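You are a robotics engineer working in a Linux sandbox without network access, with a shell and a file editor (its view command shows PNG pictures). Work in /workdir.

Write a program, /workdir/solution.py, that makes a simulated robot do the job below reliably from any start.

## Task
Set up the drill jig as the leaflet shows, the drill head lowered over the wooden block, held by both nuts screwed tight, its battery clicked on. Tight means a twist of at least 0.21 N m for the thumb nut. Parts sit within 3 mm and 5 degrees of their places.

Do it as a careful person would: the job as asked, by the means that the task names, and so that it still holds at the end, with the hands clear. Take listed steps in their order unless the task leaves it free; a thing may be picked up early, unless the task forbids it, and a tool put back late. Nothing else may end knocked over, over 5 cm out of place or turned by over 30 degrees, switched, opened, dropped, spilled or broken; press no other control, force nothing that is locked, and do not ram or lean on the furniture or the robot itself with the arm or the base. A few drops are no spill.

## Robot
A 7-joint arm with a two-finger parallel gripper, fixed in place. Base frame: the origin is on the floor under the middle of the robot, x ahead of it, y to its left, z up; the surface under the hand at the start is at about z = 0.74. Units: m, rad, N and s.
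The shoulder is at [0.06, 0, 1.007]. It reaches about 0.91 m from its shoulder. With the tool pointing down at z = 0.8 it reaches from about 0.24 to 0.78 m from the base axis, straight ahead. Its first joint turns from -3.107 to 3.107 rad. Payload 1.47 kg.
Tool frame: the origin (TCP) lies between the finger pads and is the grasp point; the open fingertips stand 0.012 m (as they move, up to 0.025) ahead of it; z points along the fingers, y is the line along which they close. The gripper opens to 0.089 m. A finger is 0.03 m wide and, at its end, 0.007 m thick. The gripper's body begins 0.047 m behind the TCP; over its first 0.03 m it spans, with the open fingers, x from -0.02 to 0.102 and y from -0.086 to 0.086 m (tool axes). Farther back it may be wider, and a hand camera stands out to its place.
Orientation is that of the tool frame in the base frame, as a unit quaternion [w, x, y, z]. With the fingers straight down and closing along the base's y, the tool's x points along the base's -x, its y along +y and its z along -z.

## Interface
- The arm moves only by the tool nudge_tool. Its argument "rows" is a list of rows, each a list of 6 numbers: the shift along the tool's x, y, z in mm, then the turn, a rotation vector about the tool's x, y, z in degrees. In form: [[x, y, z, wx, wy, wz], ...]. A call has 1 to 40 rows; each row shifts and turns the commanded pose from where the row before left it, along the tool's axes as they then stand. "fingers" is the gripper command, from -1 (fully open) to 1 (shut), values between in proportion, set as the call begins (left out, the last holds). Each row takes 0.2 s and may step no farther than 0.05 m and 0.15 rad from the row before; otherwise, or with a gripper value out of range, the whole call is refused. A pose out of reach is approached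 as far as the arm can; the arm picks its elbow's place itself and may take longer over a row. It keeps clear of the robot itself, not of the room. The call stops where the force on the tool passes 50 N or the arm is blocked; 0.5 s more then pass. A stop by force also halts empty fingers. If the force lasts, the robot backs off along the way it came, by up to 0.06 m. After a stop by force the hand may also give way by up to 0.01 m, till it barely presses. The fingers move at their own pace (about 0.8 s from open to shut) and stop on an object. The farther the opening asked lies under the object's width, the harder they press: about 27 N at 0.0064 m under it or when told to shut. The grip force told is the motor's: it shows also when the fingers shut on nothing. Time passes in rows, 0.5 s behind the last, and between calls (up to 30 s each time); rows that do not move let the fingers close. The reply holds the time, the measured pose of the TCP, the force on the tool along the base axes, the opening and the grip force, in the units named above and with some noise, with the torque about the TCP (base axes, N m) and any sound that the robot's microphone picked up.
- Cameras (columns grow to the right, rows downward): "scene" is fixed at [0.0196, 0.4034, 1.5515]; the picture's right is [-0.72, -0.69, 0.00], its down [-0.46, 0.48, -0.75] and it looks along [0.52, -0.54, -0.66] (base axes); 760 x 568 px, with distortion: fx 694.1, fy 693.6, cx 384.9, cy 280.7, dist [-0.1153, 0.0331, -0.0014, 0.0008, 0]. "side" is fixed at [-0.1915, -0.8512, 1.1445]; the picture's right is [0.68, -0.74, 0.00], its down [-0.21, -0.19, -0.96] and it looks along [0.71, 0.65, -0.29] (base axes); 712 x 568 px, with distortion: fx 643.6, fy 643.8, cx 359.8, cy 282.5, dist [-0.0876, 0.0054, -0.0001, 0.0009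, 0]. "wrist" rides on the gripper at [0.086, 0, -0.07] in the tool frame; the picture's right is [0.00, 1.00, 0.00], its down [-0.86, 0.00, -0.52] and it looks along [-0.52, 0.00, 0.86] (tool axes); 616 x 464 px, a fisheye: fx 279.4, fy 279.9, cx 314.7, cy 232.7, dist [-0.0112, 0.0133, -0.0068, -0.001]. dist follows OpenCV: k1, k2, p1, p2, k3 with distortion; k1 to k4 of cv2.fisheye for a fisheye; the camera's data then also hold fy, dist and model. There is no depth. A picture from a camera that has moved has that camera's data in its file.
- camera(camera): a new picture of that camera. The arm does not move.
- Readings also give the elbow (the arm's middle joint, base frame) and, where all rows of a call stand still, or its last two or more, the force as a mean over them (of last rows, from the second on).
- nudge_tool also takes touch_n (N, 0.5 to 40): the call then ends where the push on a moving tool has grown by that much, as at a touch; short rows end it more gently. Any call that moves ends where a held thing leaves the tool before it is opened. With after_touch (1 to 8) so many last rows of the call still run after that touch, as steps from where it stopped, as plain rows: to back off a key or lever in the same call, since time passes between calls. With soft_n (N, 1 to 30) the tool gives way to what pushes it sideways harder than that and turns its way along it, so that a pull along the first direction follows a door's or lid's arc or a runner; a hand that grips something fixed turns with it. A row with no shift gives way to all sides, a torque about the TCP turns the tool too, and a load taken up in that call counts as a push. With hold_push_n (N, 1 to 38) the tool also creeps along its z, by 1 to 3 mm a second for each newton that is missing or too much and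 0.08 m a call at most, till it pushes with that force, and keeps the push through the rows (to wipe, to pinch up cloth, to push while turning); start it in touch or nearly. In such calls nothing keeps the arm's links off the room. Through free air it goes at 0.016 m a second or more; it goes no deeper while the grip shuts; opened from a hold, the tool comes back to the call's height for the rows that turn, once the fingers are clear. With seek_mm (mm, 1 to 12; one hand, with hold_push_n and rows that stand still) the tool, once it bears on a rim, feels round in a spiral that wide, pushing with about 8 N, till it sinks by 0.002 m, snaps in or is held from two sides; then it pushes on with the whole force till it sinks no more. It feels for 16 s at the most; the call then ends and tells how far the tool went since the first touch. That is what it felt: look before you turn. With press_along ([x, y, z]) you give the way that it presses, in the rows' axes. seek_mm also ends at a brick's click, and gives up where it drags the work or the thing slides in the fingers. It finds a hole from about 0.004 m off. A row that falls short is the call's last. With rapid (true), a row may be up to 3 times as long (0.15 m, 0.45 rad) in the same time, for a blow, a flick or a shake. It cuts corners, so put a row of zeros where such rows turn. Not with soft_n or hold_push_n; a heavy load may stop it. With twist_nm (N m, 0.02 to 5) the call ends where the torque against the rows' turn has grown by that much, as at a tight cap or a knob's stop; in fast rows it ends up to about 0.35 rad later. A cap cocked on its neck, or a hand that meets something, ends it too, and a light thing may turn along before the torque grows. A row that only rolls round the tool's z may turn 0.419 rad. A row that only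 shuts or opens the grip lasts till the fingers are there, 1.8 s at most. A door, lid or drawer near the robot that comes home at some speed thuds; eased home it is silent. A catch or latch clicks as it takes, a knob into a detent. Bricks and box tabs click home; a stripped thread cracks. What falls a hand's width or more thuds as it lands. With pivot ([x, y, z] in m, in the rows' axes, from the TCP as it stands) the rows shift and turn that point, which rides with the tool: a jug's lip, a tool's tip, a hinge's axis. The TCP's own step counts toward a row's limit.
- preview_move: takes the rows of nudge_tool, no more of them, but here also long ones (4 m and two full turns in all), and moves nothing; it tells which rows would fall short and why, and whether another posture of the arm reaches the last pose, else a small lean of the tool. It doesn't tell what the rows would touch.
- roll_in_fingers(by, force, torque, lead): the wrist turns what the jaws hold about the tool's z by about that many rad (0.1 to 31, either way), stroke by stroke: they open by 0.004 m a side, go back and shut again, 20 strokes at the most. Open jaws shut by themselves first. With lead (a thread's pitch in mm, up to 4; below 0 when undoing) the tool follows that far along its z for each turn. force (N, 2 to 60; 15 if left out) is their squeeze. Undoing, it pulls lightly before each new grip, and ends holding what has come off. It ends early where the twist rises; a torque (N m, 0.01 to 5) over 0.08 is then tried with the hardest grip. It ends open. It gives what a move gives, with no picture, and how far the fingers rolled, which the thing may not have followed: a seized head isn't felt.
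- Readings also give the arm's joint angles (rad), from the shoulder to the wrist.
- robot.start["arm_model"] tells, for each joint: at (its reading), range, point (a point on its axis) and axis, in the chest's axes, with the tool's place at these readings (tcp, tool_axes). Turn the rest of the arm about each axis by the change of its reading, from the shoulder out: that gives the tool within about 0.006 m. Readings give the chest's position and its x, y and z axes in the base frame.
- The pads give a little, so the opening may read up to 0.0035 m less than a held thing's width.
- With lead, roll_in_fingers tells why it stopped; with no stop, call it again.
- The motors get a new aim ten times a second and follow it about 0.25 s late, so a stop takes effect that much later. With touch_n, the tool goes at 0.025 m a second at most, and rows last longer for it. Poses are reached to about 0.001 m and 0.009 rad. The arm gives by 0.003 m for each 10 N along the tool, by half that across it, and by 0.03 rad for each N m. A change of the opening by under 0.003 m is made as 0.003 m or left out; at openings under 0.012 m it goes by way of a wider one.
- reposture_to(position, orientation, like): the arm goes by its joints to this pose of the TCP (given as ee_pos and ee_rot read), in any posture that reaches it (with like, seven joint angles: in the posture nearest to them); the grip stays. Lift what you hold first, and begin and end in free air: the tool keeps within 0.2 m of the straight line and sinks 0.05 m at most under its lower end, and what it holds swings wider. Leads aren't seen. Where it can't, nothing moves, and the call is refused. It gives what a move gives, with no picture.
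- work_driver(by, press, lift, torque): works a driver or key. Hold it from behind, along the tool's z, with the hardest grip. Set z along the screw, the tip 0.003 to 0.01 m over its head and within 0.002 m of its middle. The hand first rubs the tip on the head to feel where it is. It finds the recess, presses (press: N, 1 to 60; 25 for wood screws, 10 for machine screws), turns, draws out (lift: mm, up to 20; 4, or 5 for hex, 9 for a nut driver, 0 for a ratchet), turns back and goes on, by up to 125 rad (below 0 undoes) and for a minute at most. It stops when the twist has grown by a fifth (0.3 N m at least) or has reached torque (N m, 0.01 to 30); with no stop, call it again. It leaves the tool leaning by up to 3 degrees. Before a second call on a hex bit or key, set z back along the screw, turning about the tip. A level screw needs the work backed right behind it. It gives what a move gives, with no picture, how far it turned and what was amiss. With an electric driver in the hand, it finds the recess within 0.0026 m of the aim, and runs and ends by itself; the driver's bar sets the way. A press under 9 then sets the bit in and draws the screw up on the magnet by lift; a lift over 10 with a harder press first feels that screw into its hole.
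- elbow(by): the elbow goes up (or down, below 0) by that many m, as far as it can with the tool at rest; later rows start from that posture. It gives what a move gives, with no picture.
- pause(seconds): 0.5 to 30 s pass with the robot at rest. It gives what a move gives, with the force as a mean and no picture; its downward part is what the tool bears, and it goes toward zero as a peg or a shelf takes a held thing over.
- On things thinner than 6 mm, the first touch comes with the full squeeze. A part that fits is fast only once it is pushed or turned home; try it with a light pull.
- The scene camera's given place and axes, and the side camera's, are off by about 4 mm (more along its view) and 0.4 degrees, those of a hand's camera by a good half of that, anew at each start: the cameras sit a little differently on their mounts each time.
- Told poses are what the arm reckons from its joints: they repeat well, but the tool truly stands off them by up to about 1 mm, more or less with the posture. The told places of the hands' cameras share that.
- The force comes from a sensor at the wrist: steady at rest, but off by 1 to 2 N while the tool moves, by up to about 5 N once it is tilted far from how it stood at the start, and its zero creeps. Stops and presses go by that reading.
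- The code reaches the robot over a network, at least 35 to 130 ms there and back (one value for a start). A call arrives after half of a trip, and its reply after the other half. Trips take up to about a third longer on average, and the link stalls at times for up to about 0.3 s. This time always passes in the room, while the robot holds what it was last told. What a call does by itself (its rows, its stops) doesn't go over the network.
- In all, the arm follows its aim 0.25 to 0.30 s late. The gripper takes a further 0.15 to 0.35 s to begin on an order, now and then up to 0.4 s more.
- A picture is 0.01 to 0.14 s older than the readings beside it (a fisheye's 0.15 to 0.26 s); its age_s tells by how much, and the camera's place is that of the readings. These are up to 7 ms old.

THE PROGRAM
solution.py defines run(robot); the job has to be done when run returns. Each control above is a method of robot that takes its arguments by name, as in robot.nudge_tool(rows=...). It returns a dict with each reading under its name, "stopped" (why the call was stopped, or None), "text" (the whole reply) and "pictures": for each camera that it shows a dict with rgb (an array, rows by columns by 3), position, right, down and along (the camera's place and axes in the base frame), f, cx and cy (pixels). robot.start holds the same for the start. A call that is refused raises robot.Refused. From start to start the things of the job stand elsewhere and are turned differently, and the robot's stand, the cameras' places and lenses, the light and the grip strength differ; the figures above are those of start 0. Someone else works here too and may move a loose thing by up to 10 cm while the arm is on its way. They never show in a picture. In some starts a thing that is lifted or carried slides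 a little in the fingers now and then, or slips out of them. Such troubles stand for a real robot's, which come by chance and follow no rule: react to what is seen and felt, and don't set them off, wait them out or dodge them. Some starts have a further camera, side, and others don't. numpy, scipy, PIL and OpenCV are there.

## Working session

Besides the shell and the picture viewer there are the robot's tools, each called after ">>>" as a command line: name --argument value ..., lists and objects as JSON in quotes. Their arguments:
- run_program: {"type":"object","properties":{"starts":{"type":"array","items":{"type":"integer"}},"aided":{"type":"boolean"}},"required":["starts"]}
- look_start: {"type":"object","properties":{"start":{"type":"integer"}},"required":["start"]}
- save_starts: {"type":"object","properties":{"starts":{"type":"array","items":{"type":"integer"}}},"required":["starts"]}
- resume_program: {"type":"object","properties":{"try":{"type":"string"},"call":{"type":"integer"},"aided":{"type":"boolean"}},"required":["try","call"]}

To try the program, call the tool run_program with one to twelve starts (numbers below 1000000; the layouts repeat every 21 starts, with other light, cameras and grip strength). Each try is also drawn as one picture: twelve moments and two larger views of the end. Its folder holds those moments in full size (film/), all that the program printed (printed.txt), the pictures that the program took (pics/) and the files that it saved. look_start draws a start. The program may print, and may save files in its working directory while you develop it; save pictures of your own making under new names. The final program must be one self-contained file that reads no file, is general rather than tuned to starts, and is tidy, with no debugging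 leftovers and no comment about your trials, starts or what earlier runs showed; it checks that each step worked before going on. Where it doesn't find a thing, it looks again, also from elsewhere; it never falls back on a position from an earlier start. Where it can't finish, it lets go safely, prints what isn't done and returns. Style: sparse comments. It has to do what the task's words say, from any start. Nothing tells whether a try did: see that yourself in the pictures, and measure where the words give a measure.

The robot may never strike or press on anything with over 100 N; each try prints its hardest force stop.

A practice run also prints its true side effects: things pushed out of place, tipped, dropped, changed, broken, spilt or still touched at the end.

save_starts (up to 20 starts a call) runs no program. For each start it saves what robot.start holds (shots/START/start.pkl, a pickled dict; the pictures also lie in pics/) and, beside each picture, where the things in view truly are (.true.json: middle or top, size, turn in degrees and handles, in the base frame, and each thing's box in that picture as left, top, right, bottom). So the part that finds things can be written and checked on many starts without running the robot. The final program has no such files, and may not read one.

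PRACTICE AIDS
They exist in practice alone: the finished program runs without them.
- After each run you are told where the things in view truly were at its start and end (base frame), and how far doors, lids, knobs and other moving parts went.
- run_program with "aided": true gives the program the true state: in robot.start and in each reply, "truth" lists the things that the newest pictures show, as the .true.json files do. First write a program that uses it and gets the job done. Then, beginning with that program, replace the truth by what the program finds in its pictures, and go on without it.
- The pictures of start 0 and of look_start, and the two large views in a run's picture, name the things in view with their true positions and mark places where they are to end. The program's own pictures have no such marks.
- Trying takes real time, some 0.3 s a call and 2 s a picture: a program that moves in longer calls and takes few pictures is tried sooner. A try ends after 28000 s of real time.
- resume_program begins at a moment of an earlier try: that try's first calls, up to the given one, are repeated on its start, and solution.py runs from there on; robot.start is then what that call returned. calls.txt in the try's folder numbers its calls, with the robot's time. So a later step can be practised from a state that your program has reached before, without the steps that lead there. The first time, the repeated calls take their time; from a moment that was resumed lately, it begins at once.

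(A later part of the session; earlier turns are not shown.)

```bash
cd /workdir && cat src/g_place.py src/f_seats.py tmp/tail.py build.sh
```

```text
# ---------------------------------------------------------------- getting about and keeping track

AREA = np.array([0.16, -0.84]), np.array([0.96, 0.6])
CLEAR = 0.024


class Workplace:
    """What is known of the things on the bench, and the moves and looks that keep it up to date."""

    def __init__(self, robot):
        self.arm = Arm(robot)
        self.chain, self.lens = self.arm.chain, self.arm.lens
        self.things, self.jig, self.bare = [], None, None
        self.held, self.way = None, None

    def besides(self, thing):
        return [t for t in self.things if t is not thing]

    def loose(self, kinds=PARTS):
        return [t for t in self.things if t.kind in kinds and not t.fitted]

    def missing(self, kind):
        return PARTS[kind] - sum(t.kind == kind for t in self.things + [self.held] if t)

    def bearing(self, point):
        return heading(point[:2] - self.chain.shoulder[:2])

    def spare(self, poses):
        """The room that the hand, and what it holds, has in each pose."""
        spare = hand_room(poses, self.arm.width, self.things, BENCH, 3)
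        if self.held:
            spare = np.minimum(spare, part_room(poses @ inv(self.way.hold), self.held.shape, self.things, BENCH))
        return spare

    def free_above(self, T, q):
        """The lowest pose over this one that has room all round, or the roomiest in reach, and its posture."""
        poses = np.array(rising(T, 0.33))
        postures, reached = self.chain.solve(poses, q)
        reached[0] = True
        best = np.argmax(np.where(np.cumprod(reached), np.minimum(self.spare(poses), CLEAR), -1))
        return poses[best], postures[best]

    def route(self, start, end):
        """Postures to pass through: the arm rears back at the shoulder as far as it must to clear everything."""
        ends = self.spare(self.chain.forward(np.array([start, end]))[0]).min()
        best = (0.0, None)
        for back in sorted(itertools.product((0, 0.12, 0.25, 0.4, 0.6), repeat=2), key=sum):
            stops = [start, start - back[0] * np.eye(7)[1], end - back[1] * np.eye(7)[1], end]
            q = np.vstack([np.linspace(a, b, int(np.abs(b - a) @ [30, 30, 20, 20, 15, 15, 5]) + 2)
                           for a, b in zip(stops, stops[1:])])
            spare = min(self.spare(self.chain.forward(q)[0]).min(), link_room(self.chain, q, self.things).min() + 0.02)
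            if spare > best[0]:
                best = spare, [stop for stop, by in zip(stops[1:], back) if by]
            if spare > 0.75 * min(ends, CLEAR):
                break
        if best[1] is None:
            raise Trouble("there is no free way for the arm")
        return best[1]

    def rise(self):
        above = self.free_above(self.arm.T, self.arm.q)[0]
        if gap(above, self.arm.T)[0] > MM:
            self.arm.move(above)

    def travel(self, target, q=None):
        """Brings the hand to free air above the pose."""
        postures, reached = self.chain.solve(target[None], q)
        if not reached[0]:
            raise Trouble("a place is out of reach")
        above, end = self.free_above(target, postures[0])
        self.rise()
        for stop in self.route(self.arm.q, end):
            self.arm.swing_to(self.chain.forward(stop[None])[0][0], stop)
        self.arm.swing_to(above, end)

    def look_down(self, spot, height):
        """A view from over the spot, or from as near it as the arm gets with ease."""
        outward, poses, costs = turn(Z, self.bearing(spot)), [], []
        for lean, by in itertools.product((28, 10, -8), np.arange(-0.4, 0.31, 0.025)):
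            R = outward @ turn(Y, -lean) @ DOWN
            poses.append(pose(np.append(spot[:2], BENCH + height) + by * outward[:, 0] - R @ self.lens.mount[:3, 3], R))
            costs.append(10 * abs(by) + (28 - lean) / 40)
        q, reached = self.chain.solve(np.array(poses))
        best = np.argmin(np.where(reached, costs + 3 * awkwardness(self.chain, q), np.inf))
        self.travel(poses[best], q[best])
        return self.arm.look()

    def look_round(self, spot, height, distance, bearings):
        return [self.look_down(spot + turn(Z, self.bearing(spot) + b) @ X * distance, height) for b in bearings]

    def look_everywhere(self, again):
        """Views of all the bench in reach; the second time they are taken from other places."""
        rings = [(0.62, (-48, -16, 16)), (0.4, (40, -10, -60))] if again else [(0.45, (-55, -15, 35)), (0.7, (22, -10, -42))]
        return [self.look_down(self.chain.shoulder + turn(Z, b) @ X * radius, 0.35)
                for radius, bearings in rings for b in bearings]

    def survey(self):
        views = []
        for again in (False, True):
            views += self.look_everywhere(again)
            self.lens.learn_bench(views)
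            self.things += find({"jig": 1}, Floor(views, [], *AREA, 4 * MM))
            if self.things:
                break
        else:
            raise Trouble("the jig is not to be seen")
        self.jig = self.things[0]
        self.jig.T[2, 3] = BENCH + PLATE * MM
        self.things += filter(None, [find_leaflet(views, np.array([0.6, -0.5]), np.array([1.15, 0.5]))])
        close = []
        for yaw in (-135, -45, 45, 135):
            R = turn(Z, self.bearing(self.jig.p) + yaw) @ DOWN
            self.travel(pose(self.jig.p + 0.19 * Z - 0.02 * R[:, 0], R))
            close.append(self.arm.look())
        calibrate(self.lens, self.jig, close + nearest_views(views, self.jig.p, 2), [])
        views += close
        tall = find({"head": 1, "sleeve": 2}, Floor(views, self.things, *AREA, 3 * MM), 0.6)
        self.things += find(dict.fromkeys(RACKS, 1), Floor(views, self.things + tall, *AREA, 3 * MM), 0.6)
        self.search(views, *AREA)
        self.bare = bare_bench(Floor(views, [], *AREA, 0.01), self.things)
        log_world(self)

    def search(self, views, low, high):
        for kind in filter(self.missing, PARTS):
            floor = Floor(views, self.things, low, high, (2 if SHAPES[kind].radius < 0.04 else 3) * MM)
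            found = find({kind: self.missing(kind)}, floor)
            log("search", kind, [(t.p * 1000, round(float(t.score), 2), err(t)) for t in found]) if self.bare is not None else 0
            self.things += found

    def recheck(self, views, spot):
        """Forgets loose things that these views show to be gone, and seeks what is missing round the spot."""
        for thing in self.loose():
            if is_gone(thing, views, self.besides(thing)):
                log("GONE", thing.kind, thing.p * 1000, err(thing))
                self.things.remove(thing)
        self.search(views, spot[:2] - 0.25, spot[:2] + 0.25)

    def inspect(self, thing):
        """Looks closely at a loose thing from both sides; tells whether it is still there."""
        views = self.look_round(thing.p, thing.p[2] - BENCH + 0.19, 0.07, (100, -100))
        self.recheck(views, thing.p)
        if thing in self.things:
            score, seen = settle(thing.kind, look_alikes(thing.kind, thing.T), views, self.besides(thing))
            log("inspect", thing.kind, score, twist(thing.T, seen.T) * SC, "err", err(seen))
            if score > 0.7:
                thing.T = resting(seen)
                return views
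            self.things.remove(thing)
        return []

    def seek_lost(self, kind, spot):
        """Looks for a part that has gone: near the spot first, then everywhere."""
        wanted = self.missing(kind)
        if wanted and spot is not None:
            self.recheck(self.look_round(spot, 0.3, 0.1, (180, 60, -60)), spot)
        views = []
        for again in (False, True):
            if wanted and self.missing(kind) >= wanted:
                views += self.look_everywhere(again)
                self.search(views, *AREA)


# ---------------------------------------------------------------- the leaflet's steps

class Seat:
    """A part's place on the jig, how far above it the part first meets the jig, and where it may be let go (mm)."""

    def __init__(self, kind, place, entry, releases=(0,)):
        self.kind, self.T, self.entry = kind, pose(np.array(place) * MM), entry * MM
        self.releases = np.array(releases) * MM
        self.thing, self.done = None, False
        # How far short of its goal the part may stop, and the sideways steps (mm) to try where it catches.
        self.slack = {"battery": 3.8, "nut": 4.5}.get(kind, 2.5) * MM
        self.taps = [(0, 0)]
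        if kind in WOOD:
            self.taps = [(1.2, 0), (-1.2, 0), (0, 1.2), (0, -1.2), (2.4, 0), (-2.4, 0)]
        if kind == "battery":
            self.taps = [(1.5, 0), (-1.5, 0)]

    def goals(self, jig):
        """Sets of poses in which the part may be let go, the lowest first."""
        # Wood that leans toward the fences takes the hand camera's bracket past the post.
        lean = turn(X, -7 * (self.kind in WOOD))
        spins = np.array([pose(R=turn(Z, a)) for a in range(0, 360, 15 if self.kind in ROUND else 180)])
        return [jig.T @ self.T @ pose(release * Z, lean) @ spins for release in self.releases]

    def entry_over(self, jig, goal):
        return (jig.T @ self.T)[2, 3] + self.entry - goal[2, 3]

    def allows(self, G):
        """Which grasps suit the way this part goes in."""
        pitch = angle(G[:, :3, 2], -Z)
        if self.kind in WOOD:
            return (pitch > 7) & (pitch < 16) & (G[:, 2, 0] < 0)
        return pitch < {"washer": 39, "nut": 31, "battery": 26, "sleeve": 61, "pin": 53, "head": 61}[self.kind]


def leaflet_steps():
    posts = [s * POST for s in BOTH]
    return ([Seat("pin", (x, y, 12), 12, (0, 4)) for x, y in PIN_HOLES]
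            + [Seat("board", (0, 0, 6), 33, (3,)), Seat("block", (0, 0, 21), 21, (3,))]
            + [Seat("sleeve", (x, 0, 49.5), POST_TOP) for x in posts]
            + [Seat("head", (0, 0, 106), POST_TOP - 99)]
            + [Seat("washer", (x, 0, 119.5), POST_TOP - 117, (1, 6, 12)) for x in posts]
            + [Seat("nut", (x, 0, 130), POST_TOP - 122, (8,)) for x in posts]
            + [Seat("battery", (0, 0, 189.6), 6)])


# ======== dev tail
import pickle, time, traceback
np.set_printoptions(precision=2, suppress=True, linewidth=250)
SC = np.array([1000] * 3 + [57.3] * 3)
KIND={'waste board':'board','wooden block':'block','stop pin':'pin','depth sleeve':'sleeve','thick washer':'washer','small drill head':'head','thumb nut':'nut','battery pack':'battery'}
DEV = dict(n=0, pics=0, truth=[], t=0, out=None, log=[])
def log(*a):
    if DEV['out'] is None: DEV['out'] = open('log.txt', 'w')
    print('%d/%d/%.0fs' % (DEV['n'], DEV['pics'], DEV['t']), *[round(float(x), 2) if isinstance(x, (float, np.floating)) else x for x in a], file=DEV['out'], flush=True)
def err(th):
    c = [th.p - t['centre'] for t in DEV['truth'] if KIND.get(t['name']) == th.kind]
    return (min(c, key=norm) * 1000).round(1) if c else None
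def log_world(job):
    snapshot(job)
    log('jig', job.jig.p * 1000, heading(job.jig.T[:3, 0]), 'mount', twist(job.lens.told, job.lens.mount) * SC)
    log(' | '.join('%s %d,%d,%d %.2f' % (t.kind, *(t.p * 1000), getattr(t, 'score', 0)) for t in job.things))
def log_held(job, t):
    log('  held err', err(t))
    DEV.setdefault('held', []).append((DEV['pics'], t.kind, t.T, [(x.kind, x.T) for x in job.things]))
    if not DEV.get('replay'): pickle.dump(DEV['held'], open('held.pkl', 'wb'))
def snapshot(job):
    DEV.setdefault('snaps', []).append((DEV['n'], DEV['pics'], [(t.kind, t.T, t.fitted) for t in job.things], job.arm.q))
    if not DEV.get('replay'): pickle.dump(DEV['snaps'], open('snaps.pkl', 'wb'))
def slim(r):
    return {**r, 'pictures': {n: {k: v for k, v in p.items() if k != 'rgb'} for n, p in (r.get('pictures') or {}).items()}}
class Spy:
    def __init__(self, robot):
        self.r, self.start, self.Refused = robot, robot.start, robot.Refused
    def __getattr__(self, name):
        def f(**k):
            DEV['n'] += 1
            try: r = getattr(self.r, name)(**k)
            except self.Refused as e:
                DEV['log'].append((name, k, str(e))); log('REFUSED', name, e); raise
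            DEV['log'].append((name, k, slim(r)))
            if r.get('pictures'): DEV['pics'] += 1; DEV['truth'] = r.get('truth', [])
            DEV['t'] = r.get('time_s', DEV['t'])
            if r.get('stopped') and 'touch_n' not in k: log('STOP', name, r['stopped'])
            for key in r:
                if 'sound' in key or 'heard' in key: log('SOUND', key, r[key])
            return r
        return f
_run = run
def run(robot):
    t0 = time.process_time()
    try: _run(Spy(robot))
    except Exception:
        log(traceback.format_exc()); print('EXC', traceback.format_exc().splitlines()[-1][:150])
    finally:
        log('cpu', time.process_time() - t0)
        if not DEV.get('replay'): pickle.dump((slim(robot.start), DEV['log']), open('log.pkl', 'wb'))
#!/bin/bash
cd /workdir; cat src/*.py > solution.py; cat tmp/tail.py $@ >> solution.py; python3 -m py_compile solution.py && wc -l solution.py
```

```bash
cd /workdir && cat src/c_view.py src/d_find.py
```

```text
# ---------------------------------------------------------------- pictures

# Each colour as middles and spreads of the three tones (see View.tones), counted from the bench's.
COLOURS = {
    "bench": [(0, 0, 0, 0.03, 0.03, 0.35), (0, 0, -0.7, 0.04, 0.04, 0.4)],
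    "blue": [(-0.06, 0.35, -0.5, 0.06, 0.05, 0.5)],
    "brass": [(0.33, -0.62, -0.2, 0.07, 0.15, 0.55), (0.27, -0.3, 0.65, 0.05, 0.12, 0.15)],
    "brown": [(0.42, -0.09, -0.45, 0.04, 0.04, 0.35)],
    "grey": [(0.17, 0.14, -0.4, 0.04, 0.04, 0.9)],
    "orange": [(0.76, -0.62, -0.8, 0.1, 0.16, 0.45)],
    "red": [(1.2, -0.02, -1.4, 0.25, 0.12, 0.45)],
    "wood": [(0.28, -0.06, 0.3, 0.035, 0.04, 0.35)],
}


class Lens:
    """The hand camera: its rays, its place on the tool, and the bench colour that other colours are told from."""

    def __init__(self, picture, tool):
        self.focal, self.middle = np.array([picture["f"], picture["fy"]]), np.array([picture["cx"], picture["cy"]])
        self.bend = np.append(np.array(picture["dist"])[::-1], 1)
        self.size = picture["rgb"].shape[:2]
        flat = (np.indices(self.size)[::-1].transpose(1, 2, 0) - self.middle) / self.focal
        angles = np.linspace(0, 1.5, 500)
        off = np.interp(norm(flat), angles * np.polyval(self.bend, angles ** 2), angles)
        self.rays = np.dstack([unit(flat) * np.sin(off)[..., None], np.cos(off)])
        self.circle = norm(flat * self.focal) < 0.485 * self.size[1]
        self.told = inv(tool) @ self.frame(picture)
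        self.mount = self.told.copy()
        self.bench = None

    @staticmethod
    def frame(picture):
        axes = np.stack([picture["right"], picture["down"], picture["along"]], 1)
        return pose(picture["position"], Rotation.from_matrix(axes).as_matrix())

    def pixels(self, p):
        r = norm(p[..., :2]) + 1e-12
        off = np.minimum(np.arctan2(r, p[..., 2]), 1.5)
        return p[..., :2] * (off * np.polyval(self.bend, off ** 2) / r)[..., None] * self.focal + self.middle

    def clear_of_hand(self, width):
        mask = np.zeros(self.size, np.uint8)
        for piece, T, _, _ in hand_pieces(width)[:12]:
            uv = self.pixels(apply(inv(self.mount) @ T, piece.skin(0.01)))
            cv2.fillConvexPoly(mask, cv2.convexHull(np.rint(uv).astype(np.int32)), 1)
        return self.circle & (cv2.dilate(mask, np.ones((5, 5))) == 0)

    def learn_bench(self, views):
        tones = np.vstack([v.tones()[v.clear][::20] for v in views])
        for _ in range(4):
            self.bench = np.median(tones, 0)
            off = norm(tones[:, :2] - self.bench[:2])
            tones = tones[off < np.percentile(off, 80)]


class View:
    def __init__(self, lens, picture, tcp, width):
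        self.lens = lens
        self.tool = pose(tcp, lens.frame(picture)[:3, :3] @ lens.told[:3, :3].T)
        self.image = cv2.GaussianBlur(picture["rgb"].astype(np.float32), (0, 0), 0.7)
        self.clear = lens.clear_of_hand(width)
        self.shares = None

    @property
    def T(self):
        return self.tool @ self.lens.mount

    @property
    def eye(self):
        return self.T[:3, 3]

    def pixels(self, points):
        return self.lens.pixels(apply(inv(self.T), points))

    def pixel_size(self, point):
        return norm(point - self.eye) / self.lens.focal[0]

    def at(self, layer, uv):
        rows, columns = self.lens.size
        u, v = np.rint(uv[..., 0]).astype(int), np.rint(uv[..., 1]).astype(int)
        return layer[v.clip(0, rows - 1), u.clip(0, columns - 1)] * ((v > 1) & (v < rows - 2))

    def tones(self):
        """Per pixel: red and blue against green, and brightness, all as logarithms."""
        r, g, b = np.log(self.image + 5).transpose(2, 0, 1)
        return np.dstack([r - g, b - g, g])

    def share(self, colours, window=np.s_[:]):
        """Per pixel, how likely it has one of these colours."""
        if self.shares is None:
            tones = self.tones() - self.lens.bench.astype(np.float32)
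            bench = self.clear & (norm(tones[..., :2]) < 0.06)
            if bench.sum() > 3000:
                tones[..., 2] -= np.median(tones[bench, 2])
            odds = {}
            for name, blobs in COLOURS.items():
                odds[name] = sum((1 + np.sum(((tones - b[:3]) / b[3:]) ** 2, -1) / 8) ** -6 / b[3:].prod()
                                 for b in np.float32(blobs))
            total = sum(odds.values())
            self.shares = {name: (o / total).astype(np.float16) for name, o in odds.items()}
        return sum(self.shares[c][window].astype(np.float32) for c in colours)

    def outline(self, thing, others, pitch=2.5):
        """The thing's visible edges: points, their pixels and the pixel direction across them."""
        eye = self.eye
        pitch = max(pitch * self.pixel_size(thing.p), thing.shape.radius / 45)
        points, along = thing.shape.edges(thing.local(eye), pitch)
        points, along = apply(thing.T, points), along @ thing.T[:3, :3].T
        seen = self.at(self.clear, self.pixels(points)) & ~thing.hides(eye, points, 0.1 * MM)
        for other in others:
            seen[seen] = ~other.hides(eye, points[seen] + 2 * MM * unit(eye - points[seen]))
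        points, along = points[seen], along[seen]
        uv = self.pixels(points)
        return points, uv, unit(self.pixels(points + 1e-4 * along) - uv)[:, ::-1] * [1, -1]

    def nearest_edges(self, uv, across, reach):
        """How many pixels off the picture's edge lies from each point, and how clear that edge is."""
        half = int(2 * (2.5 * reach + 1.5))
        steps = np.arange(-half, half + 1) / 2
        profile = 0
        for side in (-1, 0, 1):
            p = np.float32((uv + side * across[:, ::-1] * [1, -1])[:, None] + steps[:, None] * across[:, None])
            profile = profile + cv2.remap(self.image, p[..., 0], p[..., 1], cv2.INTER_CUBIC) / 3
        slope = norm(profile[:, 2:] - profile[:, :-2]) / np.sqrt(profile[:, 1:-1].mean((1, 2)) + 20)[:, None]
        a, b, c = slope[:, :-2], slope[:, 1:-1], slope[:, 2:]
        offset = steps[2:-2] + np.clip(0.25 * (a - c) / np.minimum(a - 2 * b + c, -1e-6), -0.3, 0.3)
        clarity = np.clip((b - 0.25) / 1.0, 0, 1) * ((b >= a) & (b > c) & self.at(self.clear, p[:, 2:-2]))
        best = np.arange(len(uv)), np.argmax(clarity * np.exp(-(offset / reach) ** 2 / 4), 1)
        return offset[best], clarity[best]

    def edge_terms(self, thing, others, reach):
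        """Edge points, pixels that each moves per metre, the pixels it is off, and its weight."""
        points, uv, across = self.outline(thing, others)
        if not len(points):
            return points, points, np.zeros(0), np.zeros(0)
        offset, clarity = self.nearest_edges(uv, across, reach)
        moved = self.pixels(points[:, None] + 1e-5 * np.eye(3)) - uv[:, None]
        slope = np.sum(moved * across[:, None], -1) / 1e-5
        return points, slope, offset, clarity / (1 + (offset / reach) ** 2) ** 2


def stiffness(shift_mm, turn_degrees, axes=np.eye(3)):
    """How firmly a pose is believed, from its expected errors along and about the given axes."""
    errors = np.hstack([np.broadcast_to(shift_mm, 3) * MM, np.radians(np.broadcast_to(turn_degrees, 3))])
    frame = np.kron(np.eye(2), axes)
    return frame @ np.diag(errors ** -2.0) @ frame.T


def twist(A, B):
    return np.hstack([B[:3, 3] - A[:3, 3], rotvec(B[:3, :3] @ A[:3, :3].T)])


def twisted(T, by):
    return pose(T[:3, 3] + by[:3], spin(by[3:]) @ T[:3, :3])


def align(thing, views, others, belief, reaches=(3, 2, 1.5, 1, 1, 0.7, 0.7)):
    """Moves the thing's pose onto the edges in the pictures; gives the share of its edges that were met."""
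    expected, met = thing.T, 0.0
    for reach in reaches:
        points, slope, offset, weight = map(np.concatenate, zip(*(v.edge_terms(thing, others, reach) for v in views)))
        J = np.hstack([slope, np.cross(points - thing.p, slope)])
        step = np.linalg.solve(J.T @ (J * weight[:, None]) + belief,
                               J.T @ (weight * offset) + belief @ twist(thing.T, expected))
        thing.T, met = twisted(thing.T, step), weight.sum() / (len(weight) + 5)
    return met


def calibrate(lens, jig, views, others):
    """Finds the camera's place on the tool together with the jig's pose."""
    expected = jig.T
    belief = np.zeros((12, 12))
    belief[:6, :6] = stiffness((20, 20, 0.3), (0.02, 0.02, 5))
    belief[6:, 6:] = stiffness(2.5, 0.25)
    for reach in (5, 4, 3, 3, 2, 2, 1.5, 1, 1, 0.7, 0.7, 0.5, 0.5):
        H, b = belief.copy(), belief @ np.hstack([twist(jig.T, expected), twist(lens.mount, lens.told)])
        for view in views:
            points, slope, offset, weight = view.edge_terms(jig, others, reach)
            R = view.tool[:3, :3]
            J = np.hstack([slope, np.cross(points - jig.p, slope), -slope @ R, -np.cross(points - view.eye, slope) @ R])
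            H += J.T @ (J * weight[:, None])
            b += J.T @ (weight * offset)
        step = np.linalg.solve(H, b)
        jig.T, lens.mount = twisted(jig.T, step[:6]), twisted(lens.mount, step[6:])


# ---------------------------------------------------------------- finding things

UP, ON_SIDE, ON_END, OVER = np.eye(3), turn(X, 90), turn(Y, 90), turn(X, 180)
# The ways each kind can rest: its turn, and after how many degrees about the vertical its outline repeats.
RESTS = {
    "jig": [(UP, 180)], "stand": [(UP, 180)], "tray": [(UP, 180)], "sleeve rack": [(UP, 180)], "pin rack": [(UP, 180)],
    "pin": [(UP, 0), (ON_SIDE, 180)], "sleeve": [(UP, 0), (ON_SIDE, 180)],
    "board": [(UP, 180), (ON_SIDE, 180)], "block": [(UP, 180), (ON_SIDE, 180)],
    "head": [(ON_SIDE, 360), (UP, 180)], "washer": [(UP, 0)], "nut": [(UP, 0), (ON_SIDE, 180)],
    "battery": [(UP, 90)],
}


def height_of_middle(kind, R):
    return -(SHAPES[kind].skin @ R[2]).min()


def colour_match(thing, views, others):
    """How well the pictures show the thing's colours inside its outline and none of them round it (up to 1)."""
    shape = thing.shape
    sums = {name: np.zeros(2) for name in shape.colours + ["round"]}
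    for view in views:
        uv = view.pixels(apply(thing.T, shape.skin[::3]))
        stride = int(np.sqrt(np.ptp(uv, axis=0).prod()) / 40) + 1
        low, high = np.maximum(uv.min(0) - 5 * stride, 0).astype(int), np.maximum(uv.max(0) + 5 * stride, 0).astype(int)
        window = np.s_[low[1]:high[1]:stride, low[0]:high[0]:stride]
        free = view.clear[window]
        if free.sum() < 20:
            continue
        rays = view.lens.rays[window] @ view.T[:3, :3].T
        hits = np.array([piece.hit(thing.local(view.eye), rays @ thing.T[:3, :3]) for piece in shape.pieces])
        inside = np.isfinite(hits.min(0))
        away = cv2.distanceTransform(np.uint8(~inside), cv2.DIST_L2, 3)
        ring = (away > 1.2) & (away < 4)
        depth = np.where(inside, hits.min(0), norm(thing.p - view.eye)) - 4 * MM
        for other in others:
            alike = set(other.shape.colours) & set(shape.colours)
            ends = view.eye + rays * np.where(ring & bool(alike), 2.0, depth)[..., None]
            free = free & ~other.hides(view.eye, ends, -0.5 * MM)
        piece_colour = np.array([piece.colour for piece in shape.pieces])[hits.argmin(0)]
        for name in sums:
            where = free & (ring if name == "round" else inside & (piece_colour == name))
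            sums[name] += view.share(shape.colours if name == "round" else [name], window)[where].sum(), where.sum()
    shares = {name: s[0] / (s[1] + 10) for name, s in sums.items()}
    return np.mean([shares[c] for c in shape.colours if sums[c][1] > 15] or [0]) - shares["round"]


class Floor:
    """A map of the bench, on which the pictures are laid over each other at a chosen height."""

    def __init__(self, views, known, low, high, pitch):
        self.views, self.known, self.pitch = views, known, pitch
        ticks = [np.arange(a, b, pitch) for a, b in zip(low, high)]
        self.grid = np.stack(np.meshgrid(*ticks[:2], [0.0], indexing="ij"), -1)[:, :, 0]

    def filled(self, colours, z):
        total, count = 0, 0.15
        for view in self.views:
            usable = np.uint8(view.clear)
            for thing in self.known:
                for piece in thing.shape.pieces:
                    skin = apply(thing.T, piece.skin(max(piece.half.max() / 3, 0.01)))
                    if piece.colour in colours or skin[:, 2].max() > z + 0.02:
                        cv2.fillConvexPoly(usable, cv2.convexHull(np.rint(view.pixels(skin)).astype(np.int32)), 0)
            points = self.grid + z * Z
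            uv = np.float32(view.pixels(points))
            layers = cv2.remap(np.dstack([view.share(colours) * usable, usable]), uv, None, cv2.INTER_LINEAR)
            weight = np.minimum(0.4 / norm(points - view.eye), 1) ** 3
            total, count = total + weight * layers[..., 0], count + weight * layers[..., 1]
        return np.float32(total / count) ** 2

    def guesses(self, kind, R, period, support, count=3):
        """The best poses for a thing that rests in this way at this height, each with its score."""
        shape = SHAPES[kind]
        middle = support + height_of_middle(kind, R)
        largest = max(shape.pieces, key=lambda piece: piece.half[:2].prod())
        tall = np.abs(R[2]) @ largest.half
        cuts = R[2] @ largest.centre + tall * np.array([-0.85, 0.85] if tall > 15.5 * MM else [0.4])
        maps = [self.filled(shape.colours, middle + cut) for cut in cuts]
        n = int((shape.radius + 0.01) / self.pitch)
        patch = np.dstack([*np.mgrid[-n:n + 1, -n:n + 1] * self.pitch, np.zeros((2 * n + 1,) * 2)])
        best, best_yaw = np.full(maps[0].shape, -1.0), np.zeros(maps[0].shape)
        for yaw in np.arange(0, max(period, 1), np.degrees(2.5 * self.pitch / shape.radius)):
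            score = 0
            for cut, filled in zip(cuts, maps):
                inside = shape.distance((patch + cut * Z) @ turn(Z, yaw) @ R) < 0
                away = cv2.distanceTransform(np.uint8(~inside), cv2.DIST_L2, 3)
                ring = (away > 1.2) & (away < 4)
                stencil = (inside / inside.sum() - ring / ring.sum()) / len(cuts)
                score = score + cv2.filter2D(filled, -1, stencil, borderType=cv2.BORDER_REPLICATE)
            best_yaw[score > best] = yaw
            best = np.maximum(best, score)
        peaks = np.argwhere((best == ndimage.maximum_filter(best, n)) & (best > 0.15))
        return [(best[i, j], pose(self.grid[i, j] + middle * Z, turn(Z, best_yaw[i, j]) @ R))
                for i, j in sorted(peaks, key=lambda p: -best[tuple(p)])[:count]]


def look_alikes(kind, T):
    """Poses with much the same outline, each with whether it is meant to rest level."""
    turns = {"jig": [turn(Z, 180)], "tray": [turn(Z, 180)], "pin": [OVER] * (abs(T[2, 2]) < 0.9).item(),
             "battery": [turn(Z, 90)]}.get(kind, [])
    poses = [T] + [T @ pose(R=R) for R in turns]
    if kind not in PARTS:
        return [(P, True) for P in poses]
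    options = [(P, False) for P in poses] + [(level(kind, P), True) for P in poses]
    if kind in ("washer", "nut"):
        options += [(pose(T[:3, 3], turn(Z, yaw) @ turn(X, 35)), False) for yaw in range(0, 360, 60)]
    return options


def level(kind, T):
    """The nearest pose in which the thing stands or lies square."""
    R = T[:3, :3]
    axes = [R[:, 2], unit(Z - R[2, 2] * R[:, 2])] if kind in ROUND else R.T
    top = max((s * a for a in axes for s in BOTH), key=lambda a: a[2])
    return pose(T[:3, 3], swing(top, Z) @ R)


def nearest_views(views, point, count=5):
    shown = [v for v in views if v.at(v.clear, v.pixels(point + 0.01 * np.vstack([np.eye(3), -np.eye(3)]))).any()]
    return sorted(shown, key=lambda v: norm(v.eye - point))[:count]


def settle(kind, options, views, others):
    """Fits each of the poses to the pictures; gives the best score (up to 2) and that thing."""
    results = []
    for T, square in options:
        thing = Thing(kind, T)
        near = nearest_views(views, thing.p)
        if not near:
            continue
        close = [o for o in others if o.distance(thing.p[None], 0.3)[0] < thing.shape.radius + 0.15]
        edges = align(thing, near, close, stiffness((8, 8, 4), (0.1, 0.1, 10) if square else 15))
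        score = edges + colour_match(thing, near, close)
        results.append((score + 0.04 * square, score, thing))
    return max(results, key=lambda r: r[0])[1:] if results else (0.0, None)


def candidates(kind, count, floor):
    """Fitted things of this kind with their scores, one for each promising spot on the floor."""
    supports = BENCH + np.array([0, 8, PLATE] if kind in PARTS else [0]) * MM
    guesses = [g for R, period in RESTS[kind] for z in supports for g in floor.guesses(kind, R, period, z, count + 3)]
    guesses.sort(key=lambda g: -g[0])
    results = []
    while guesses and len(results) < count + 3 and sum(r[0] > 1.25 for r in results) < count:
        top, spot = guesses[0][0], guesses[0][1][:2, 3]
        here = [norm(T[:2, 3] - spot) < min(SHAPES[kind].radius, 0.03) for _, T in guesses]
        poses = [T for (score, T), h in zip(guesses, here) if h and score > 0.6 * top]
        guesses = [g for g, h in zip(guesses, here) if not h]
        score, thing = settle(kind, [(T, True) for T in poses], floor.views, floor.known)
        if thing:
            results.append(settle(kind, look_alikes(kind, thing.T), floor.views, floor.known))
    return [r for r in results if r[1]]


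def overlap(a, b, room):
    return np.mean(b.distance(apply(a.T, a.shape.skin)) < room)


def find(wanted, floor, least=0.85):
    """Things that are not known yet; wanted tells how many of each kind."""
    results = [(score, thing) for kind, count in wanted.items()
               for score, thing in candidates(kind, count + (kind in RACKS), floor)
               if score > least and (kind in RACKS or all(overlap(thing, o, -2 * MM) < 0.2 for o in floor.known))]
    choices = []
    for order in itertools.permutations(wanted):
        found = []
        for score, thing in sorted(results, key=lambda r: (order.index(r[1].kind), -r[0])):
            thing.score = score
            if sum(o.kind == thing.kind for o in found) < wanted[thing.kind]:
                found += [thing] * all(max(overlap(thing, o, 2 * MM), overlap(o, thing, 2 * MM)) < 0.25 for o in found)
        choices.append(found)
    return max(choices, key=lambda found: sum(thing.score for thing in found))


def find_leaflet(views, low, high):
    """The leaflet's face, from its lower corners: paper within them, bench outside."""
    within = lattice((-0.2, 0.01, 0), (0.2, 0.08, 0), 0.035).reshape(-1, 3)
    outside = np.vstack([lattice((-0.2, -0.005, 0.01), (0.2, -0.005, 0.01), 0.02).reshape(-1, 3)]
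                        + [lattice((s * 0.222, 0, 0), (s * 0.222, 0.04, 0), 0.005).reshape(-1, 3) for s in BOTH])
    within = np.vstack([within, lattice((-0.2, 0.008, 0), (0.2, 0.008, 0), 0.02).reshape(-1, 3)])
    points = apply(LEAN, np.vstack([within, outside]))
    pitch, start = 0.005, np.append(low[:2] - 0.25, BENCH)
    grid = lattice(start, start + np.ceil(np.append(high[:2] - low[:2] + 0.5, 0.07) / pitch) * pitch - 1e-9, pitch)
    paper, count = 0, 0.3
    for view in views:
        layer = view.at(np.where(view.clear, 2 - view.share(["bench", "blue"]), 0), view.pixels(grid))
        paper, count = paper + np.maximum(layer - 1, 0), count + (layer > 0)
    paper = (paper / count) ** 3
    places = lattice(np.append(low[:2], BENCH), np.append(high[:2], BENCH), 0.008).reshape(-1, 1, 3)
    best = (0.45, None)
    for yaw in range(-170, -8, 2):
        index = np.rint((places + points @ turn(Z, yaw).T - start) / pitch).astype(int)
        values = paper[tuple(np.clip(index, 0, np.array(paper.shape) - 1).T)].T
        score = values[:, :len(within)].mean(1) - values[:, len(within):].mean(1)
        if score.max() > best[0]:
            best = score.max(), Thing("leaflet", pose(places[score.argmax(), 0], turn(Z, yaw)) @ LEAN)
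    if best[1]:
        align(best[1], views, [], stiffness((15, 15, 1), (0.1, 0.1, 4)), (6, 5, 4, 3, 2, 1.5, 1))
    return best[1]


def resting(thing):
    """The thing's pose, not under the bench, and right way up if its ends are alike."""
    T = thing.T @ pose(R=OVER) if thing.kind in ("washer", "sleeve", "board") and thing.T[2, 2] < 0 else thing.T
    return shifted(T, max(BENCH - apply(T, thing.shape.skin)[:, 2].min(), 0) * Z)


def is_gone(thing, views, others):
    """Whether the views show the thing's place well, and the thing not there."""
    skin = apply(thing.T, thing.shape.skin[::4])
    showing = [v for v in views if norm(v.eye - thing.p) < 0.4 and np.mean(
        v.at(v.clear, v.pixels(skin)) & ~np.any([o.hides(v.eye, skin + 6 * MM * unit(v.eye - skin)) for o in others], 0)) > 0.6]
    if not showing:
        return False
    seen = Thing(thing.kind, thing.T)
    edges = align(seen, showing, others, stiffness(0.7, 1.5), (2, 1.5, 1, 1))
    return edges + colour_match(seen, showing, others) < 0.7


def bare_bench(floor, things):
    """Points on the bench, each with its distance from the edge and from anything unknown."""
    spots = floor.grid + BENCH * Z
    bare = floor.filled(["bench"], BENCH) > 0.25
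    for thing in things:
        bare |= thing.distance(spots, 0.05) < 0.04
    return spots[bare], ndimage.distance_transform_edt(np.pad(bare, 1))[1:-1, 1:-1][bare] * floor.pitch


def fit_in_hand(thing, view, others):
    """The held thing's pose if the picture shows that it has slid or turned between the pads, else None."""
    R = view.tool[:3, :3]
    down = unit(R[2, 1] * R[:, 1] - Z)
    axes, pads = np.stack([np.cross(R[:, 1], down), R[:, 1], down], 1), view.tool @ pose(0.012 * Z)

    def fit(T, belief, handicap):
        seen = Thing(thing.kind, T)
        edges = align(seen, [view], others, belief, (4, 2.5, 1.5, 1, 1, 0.7))
        return edges + colour_match(seen, [view], others) - handicap, seen.T

    fits = [fit(thing.T, stiffness(0.15, 0.3), 0)]
    for by, degrees in itertools.product((0, 3, 6, 10, 15, -4), (0, -12, 12)):
        T = shifted(pads @ pose(R=turn(Y, degrees)) @ inv(pads) @ thing.T, by * MM * down)
        fits.append(fit(T, stiffness((1, 0.3, 1.5), (0.3, 2, 0.3), axes), 0.08 + 0.03 * (by < 0) + 0.1 * bool(degrees)))
        if not degrees:
            fits.append(fit(T, stiffness((0.3, 0.3, 1.5), 0.3, axes), 0.03 + 0.03 * (by < 0)))
    seen = max(fits, key=lambda f: f[0])[1]
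    by, ray = seen[:3, 3] - thing.p, unit(thing.p - view.eye)
    across = by @ unit(np.cross(ray, R[:, 1]))
    return seen if abs(across) > 0.9 * MM or abs(by @ ray) > 2.5 * MM or gap(thing.T, seen)[1] > 4 else None
```

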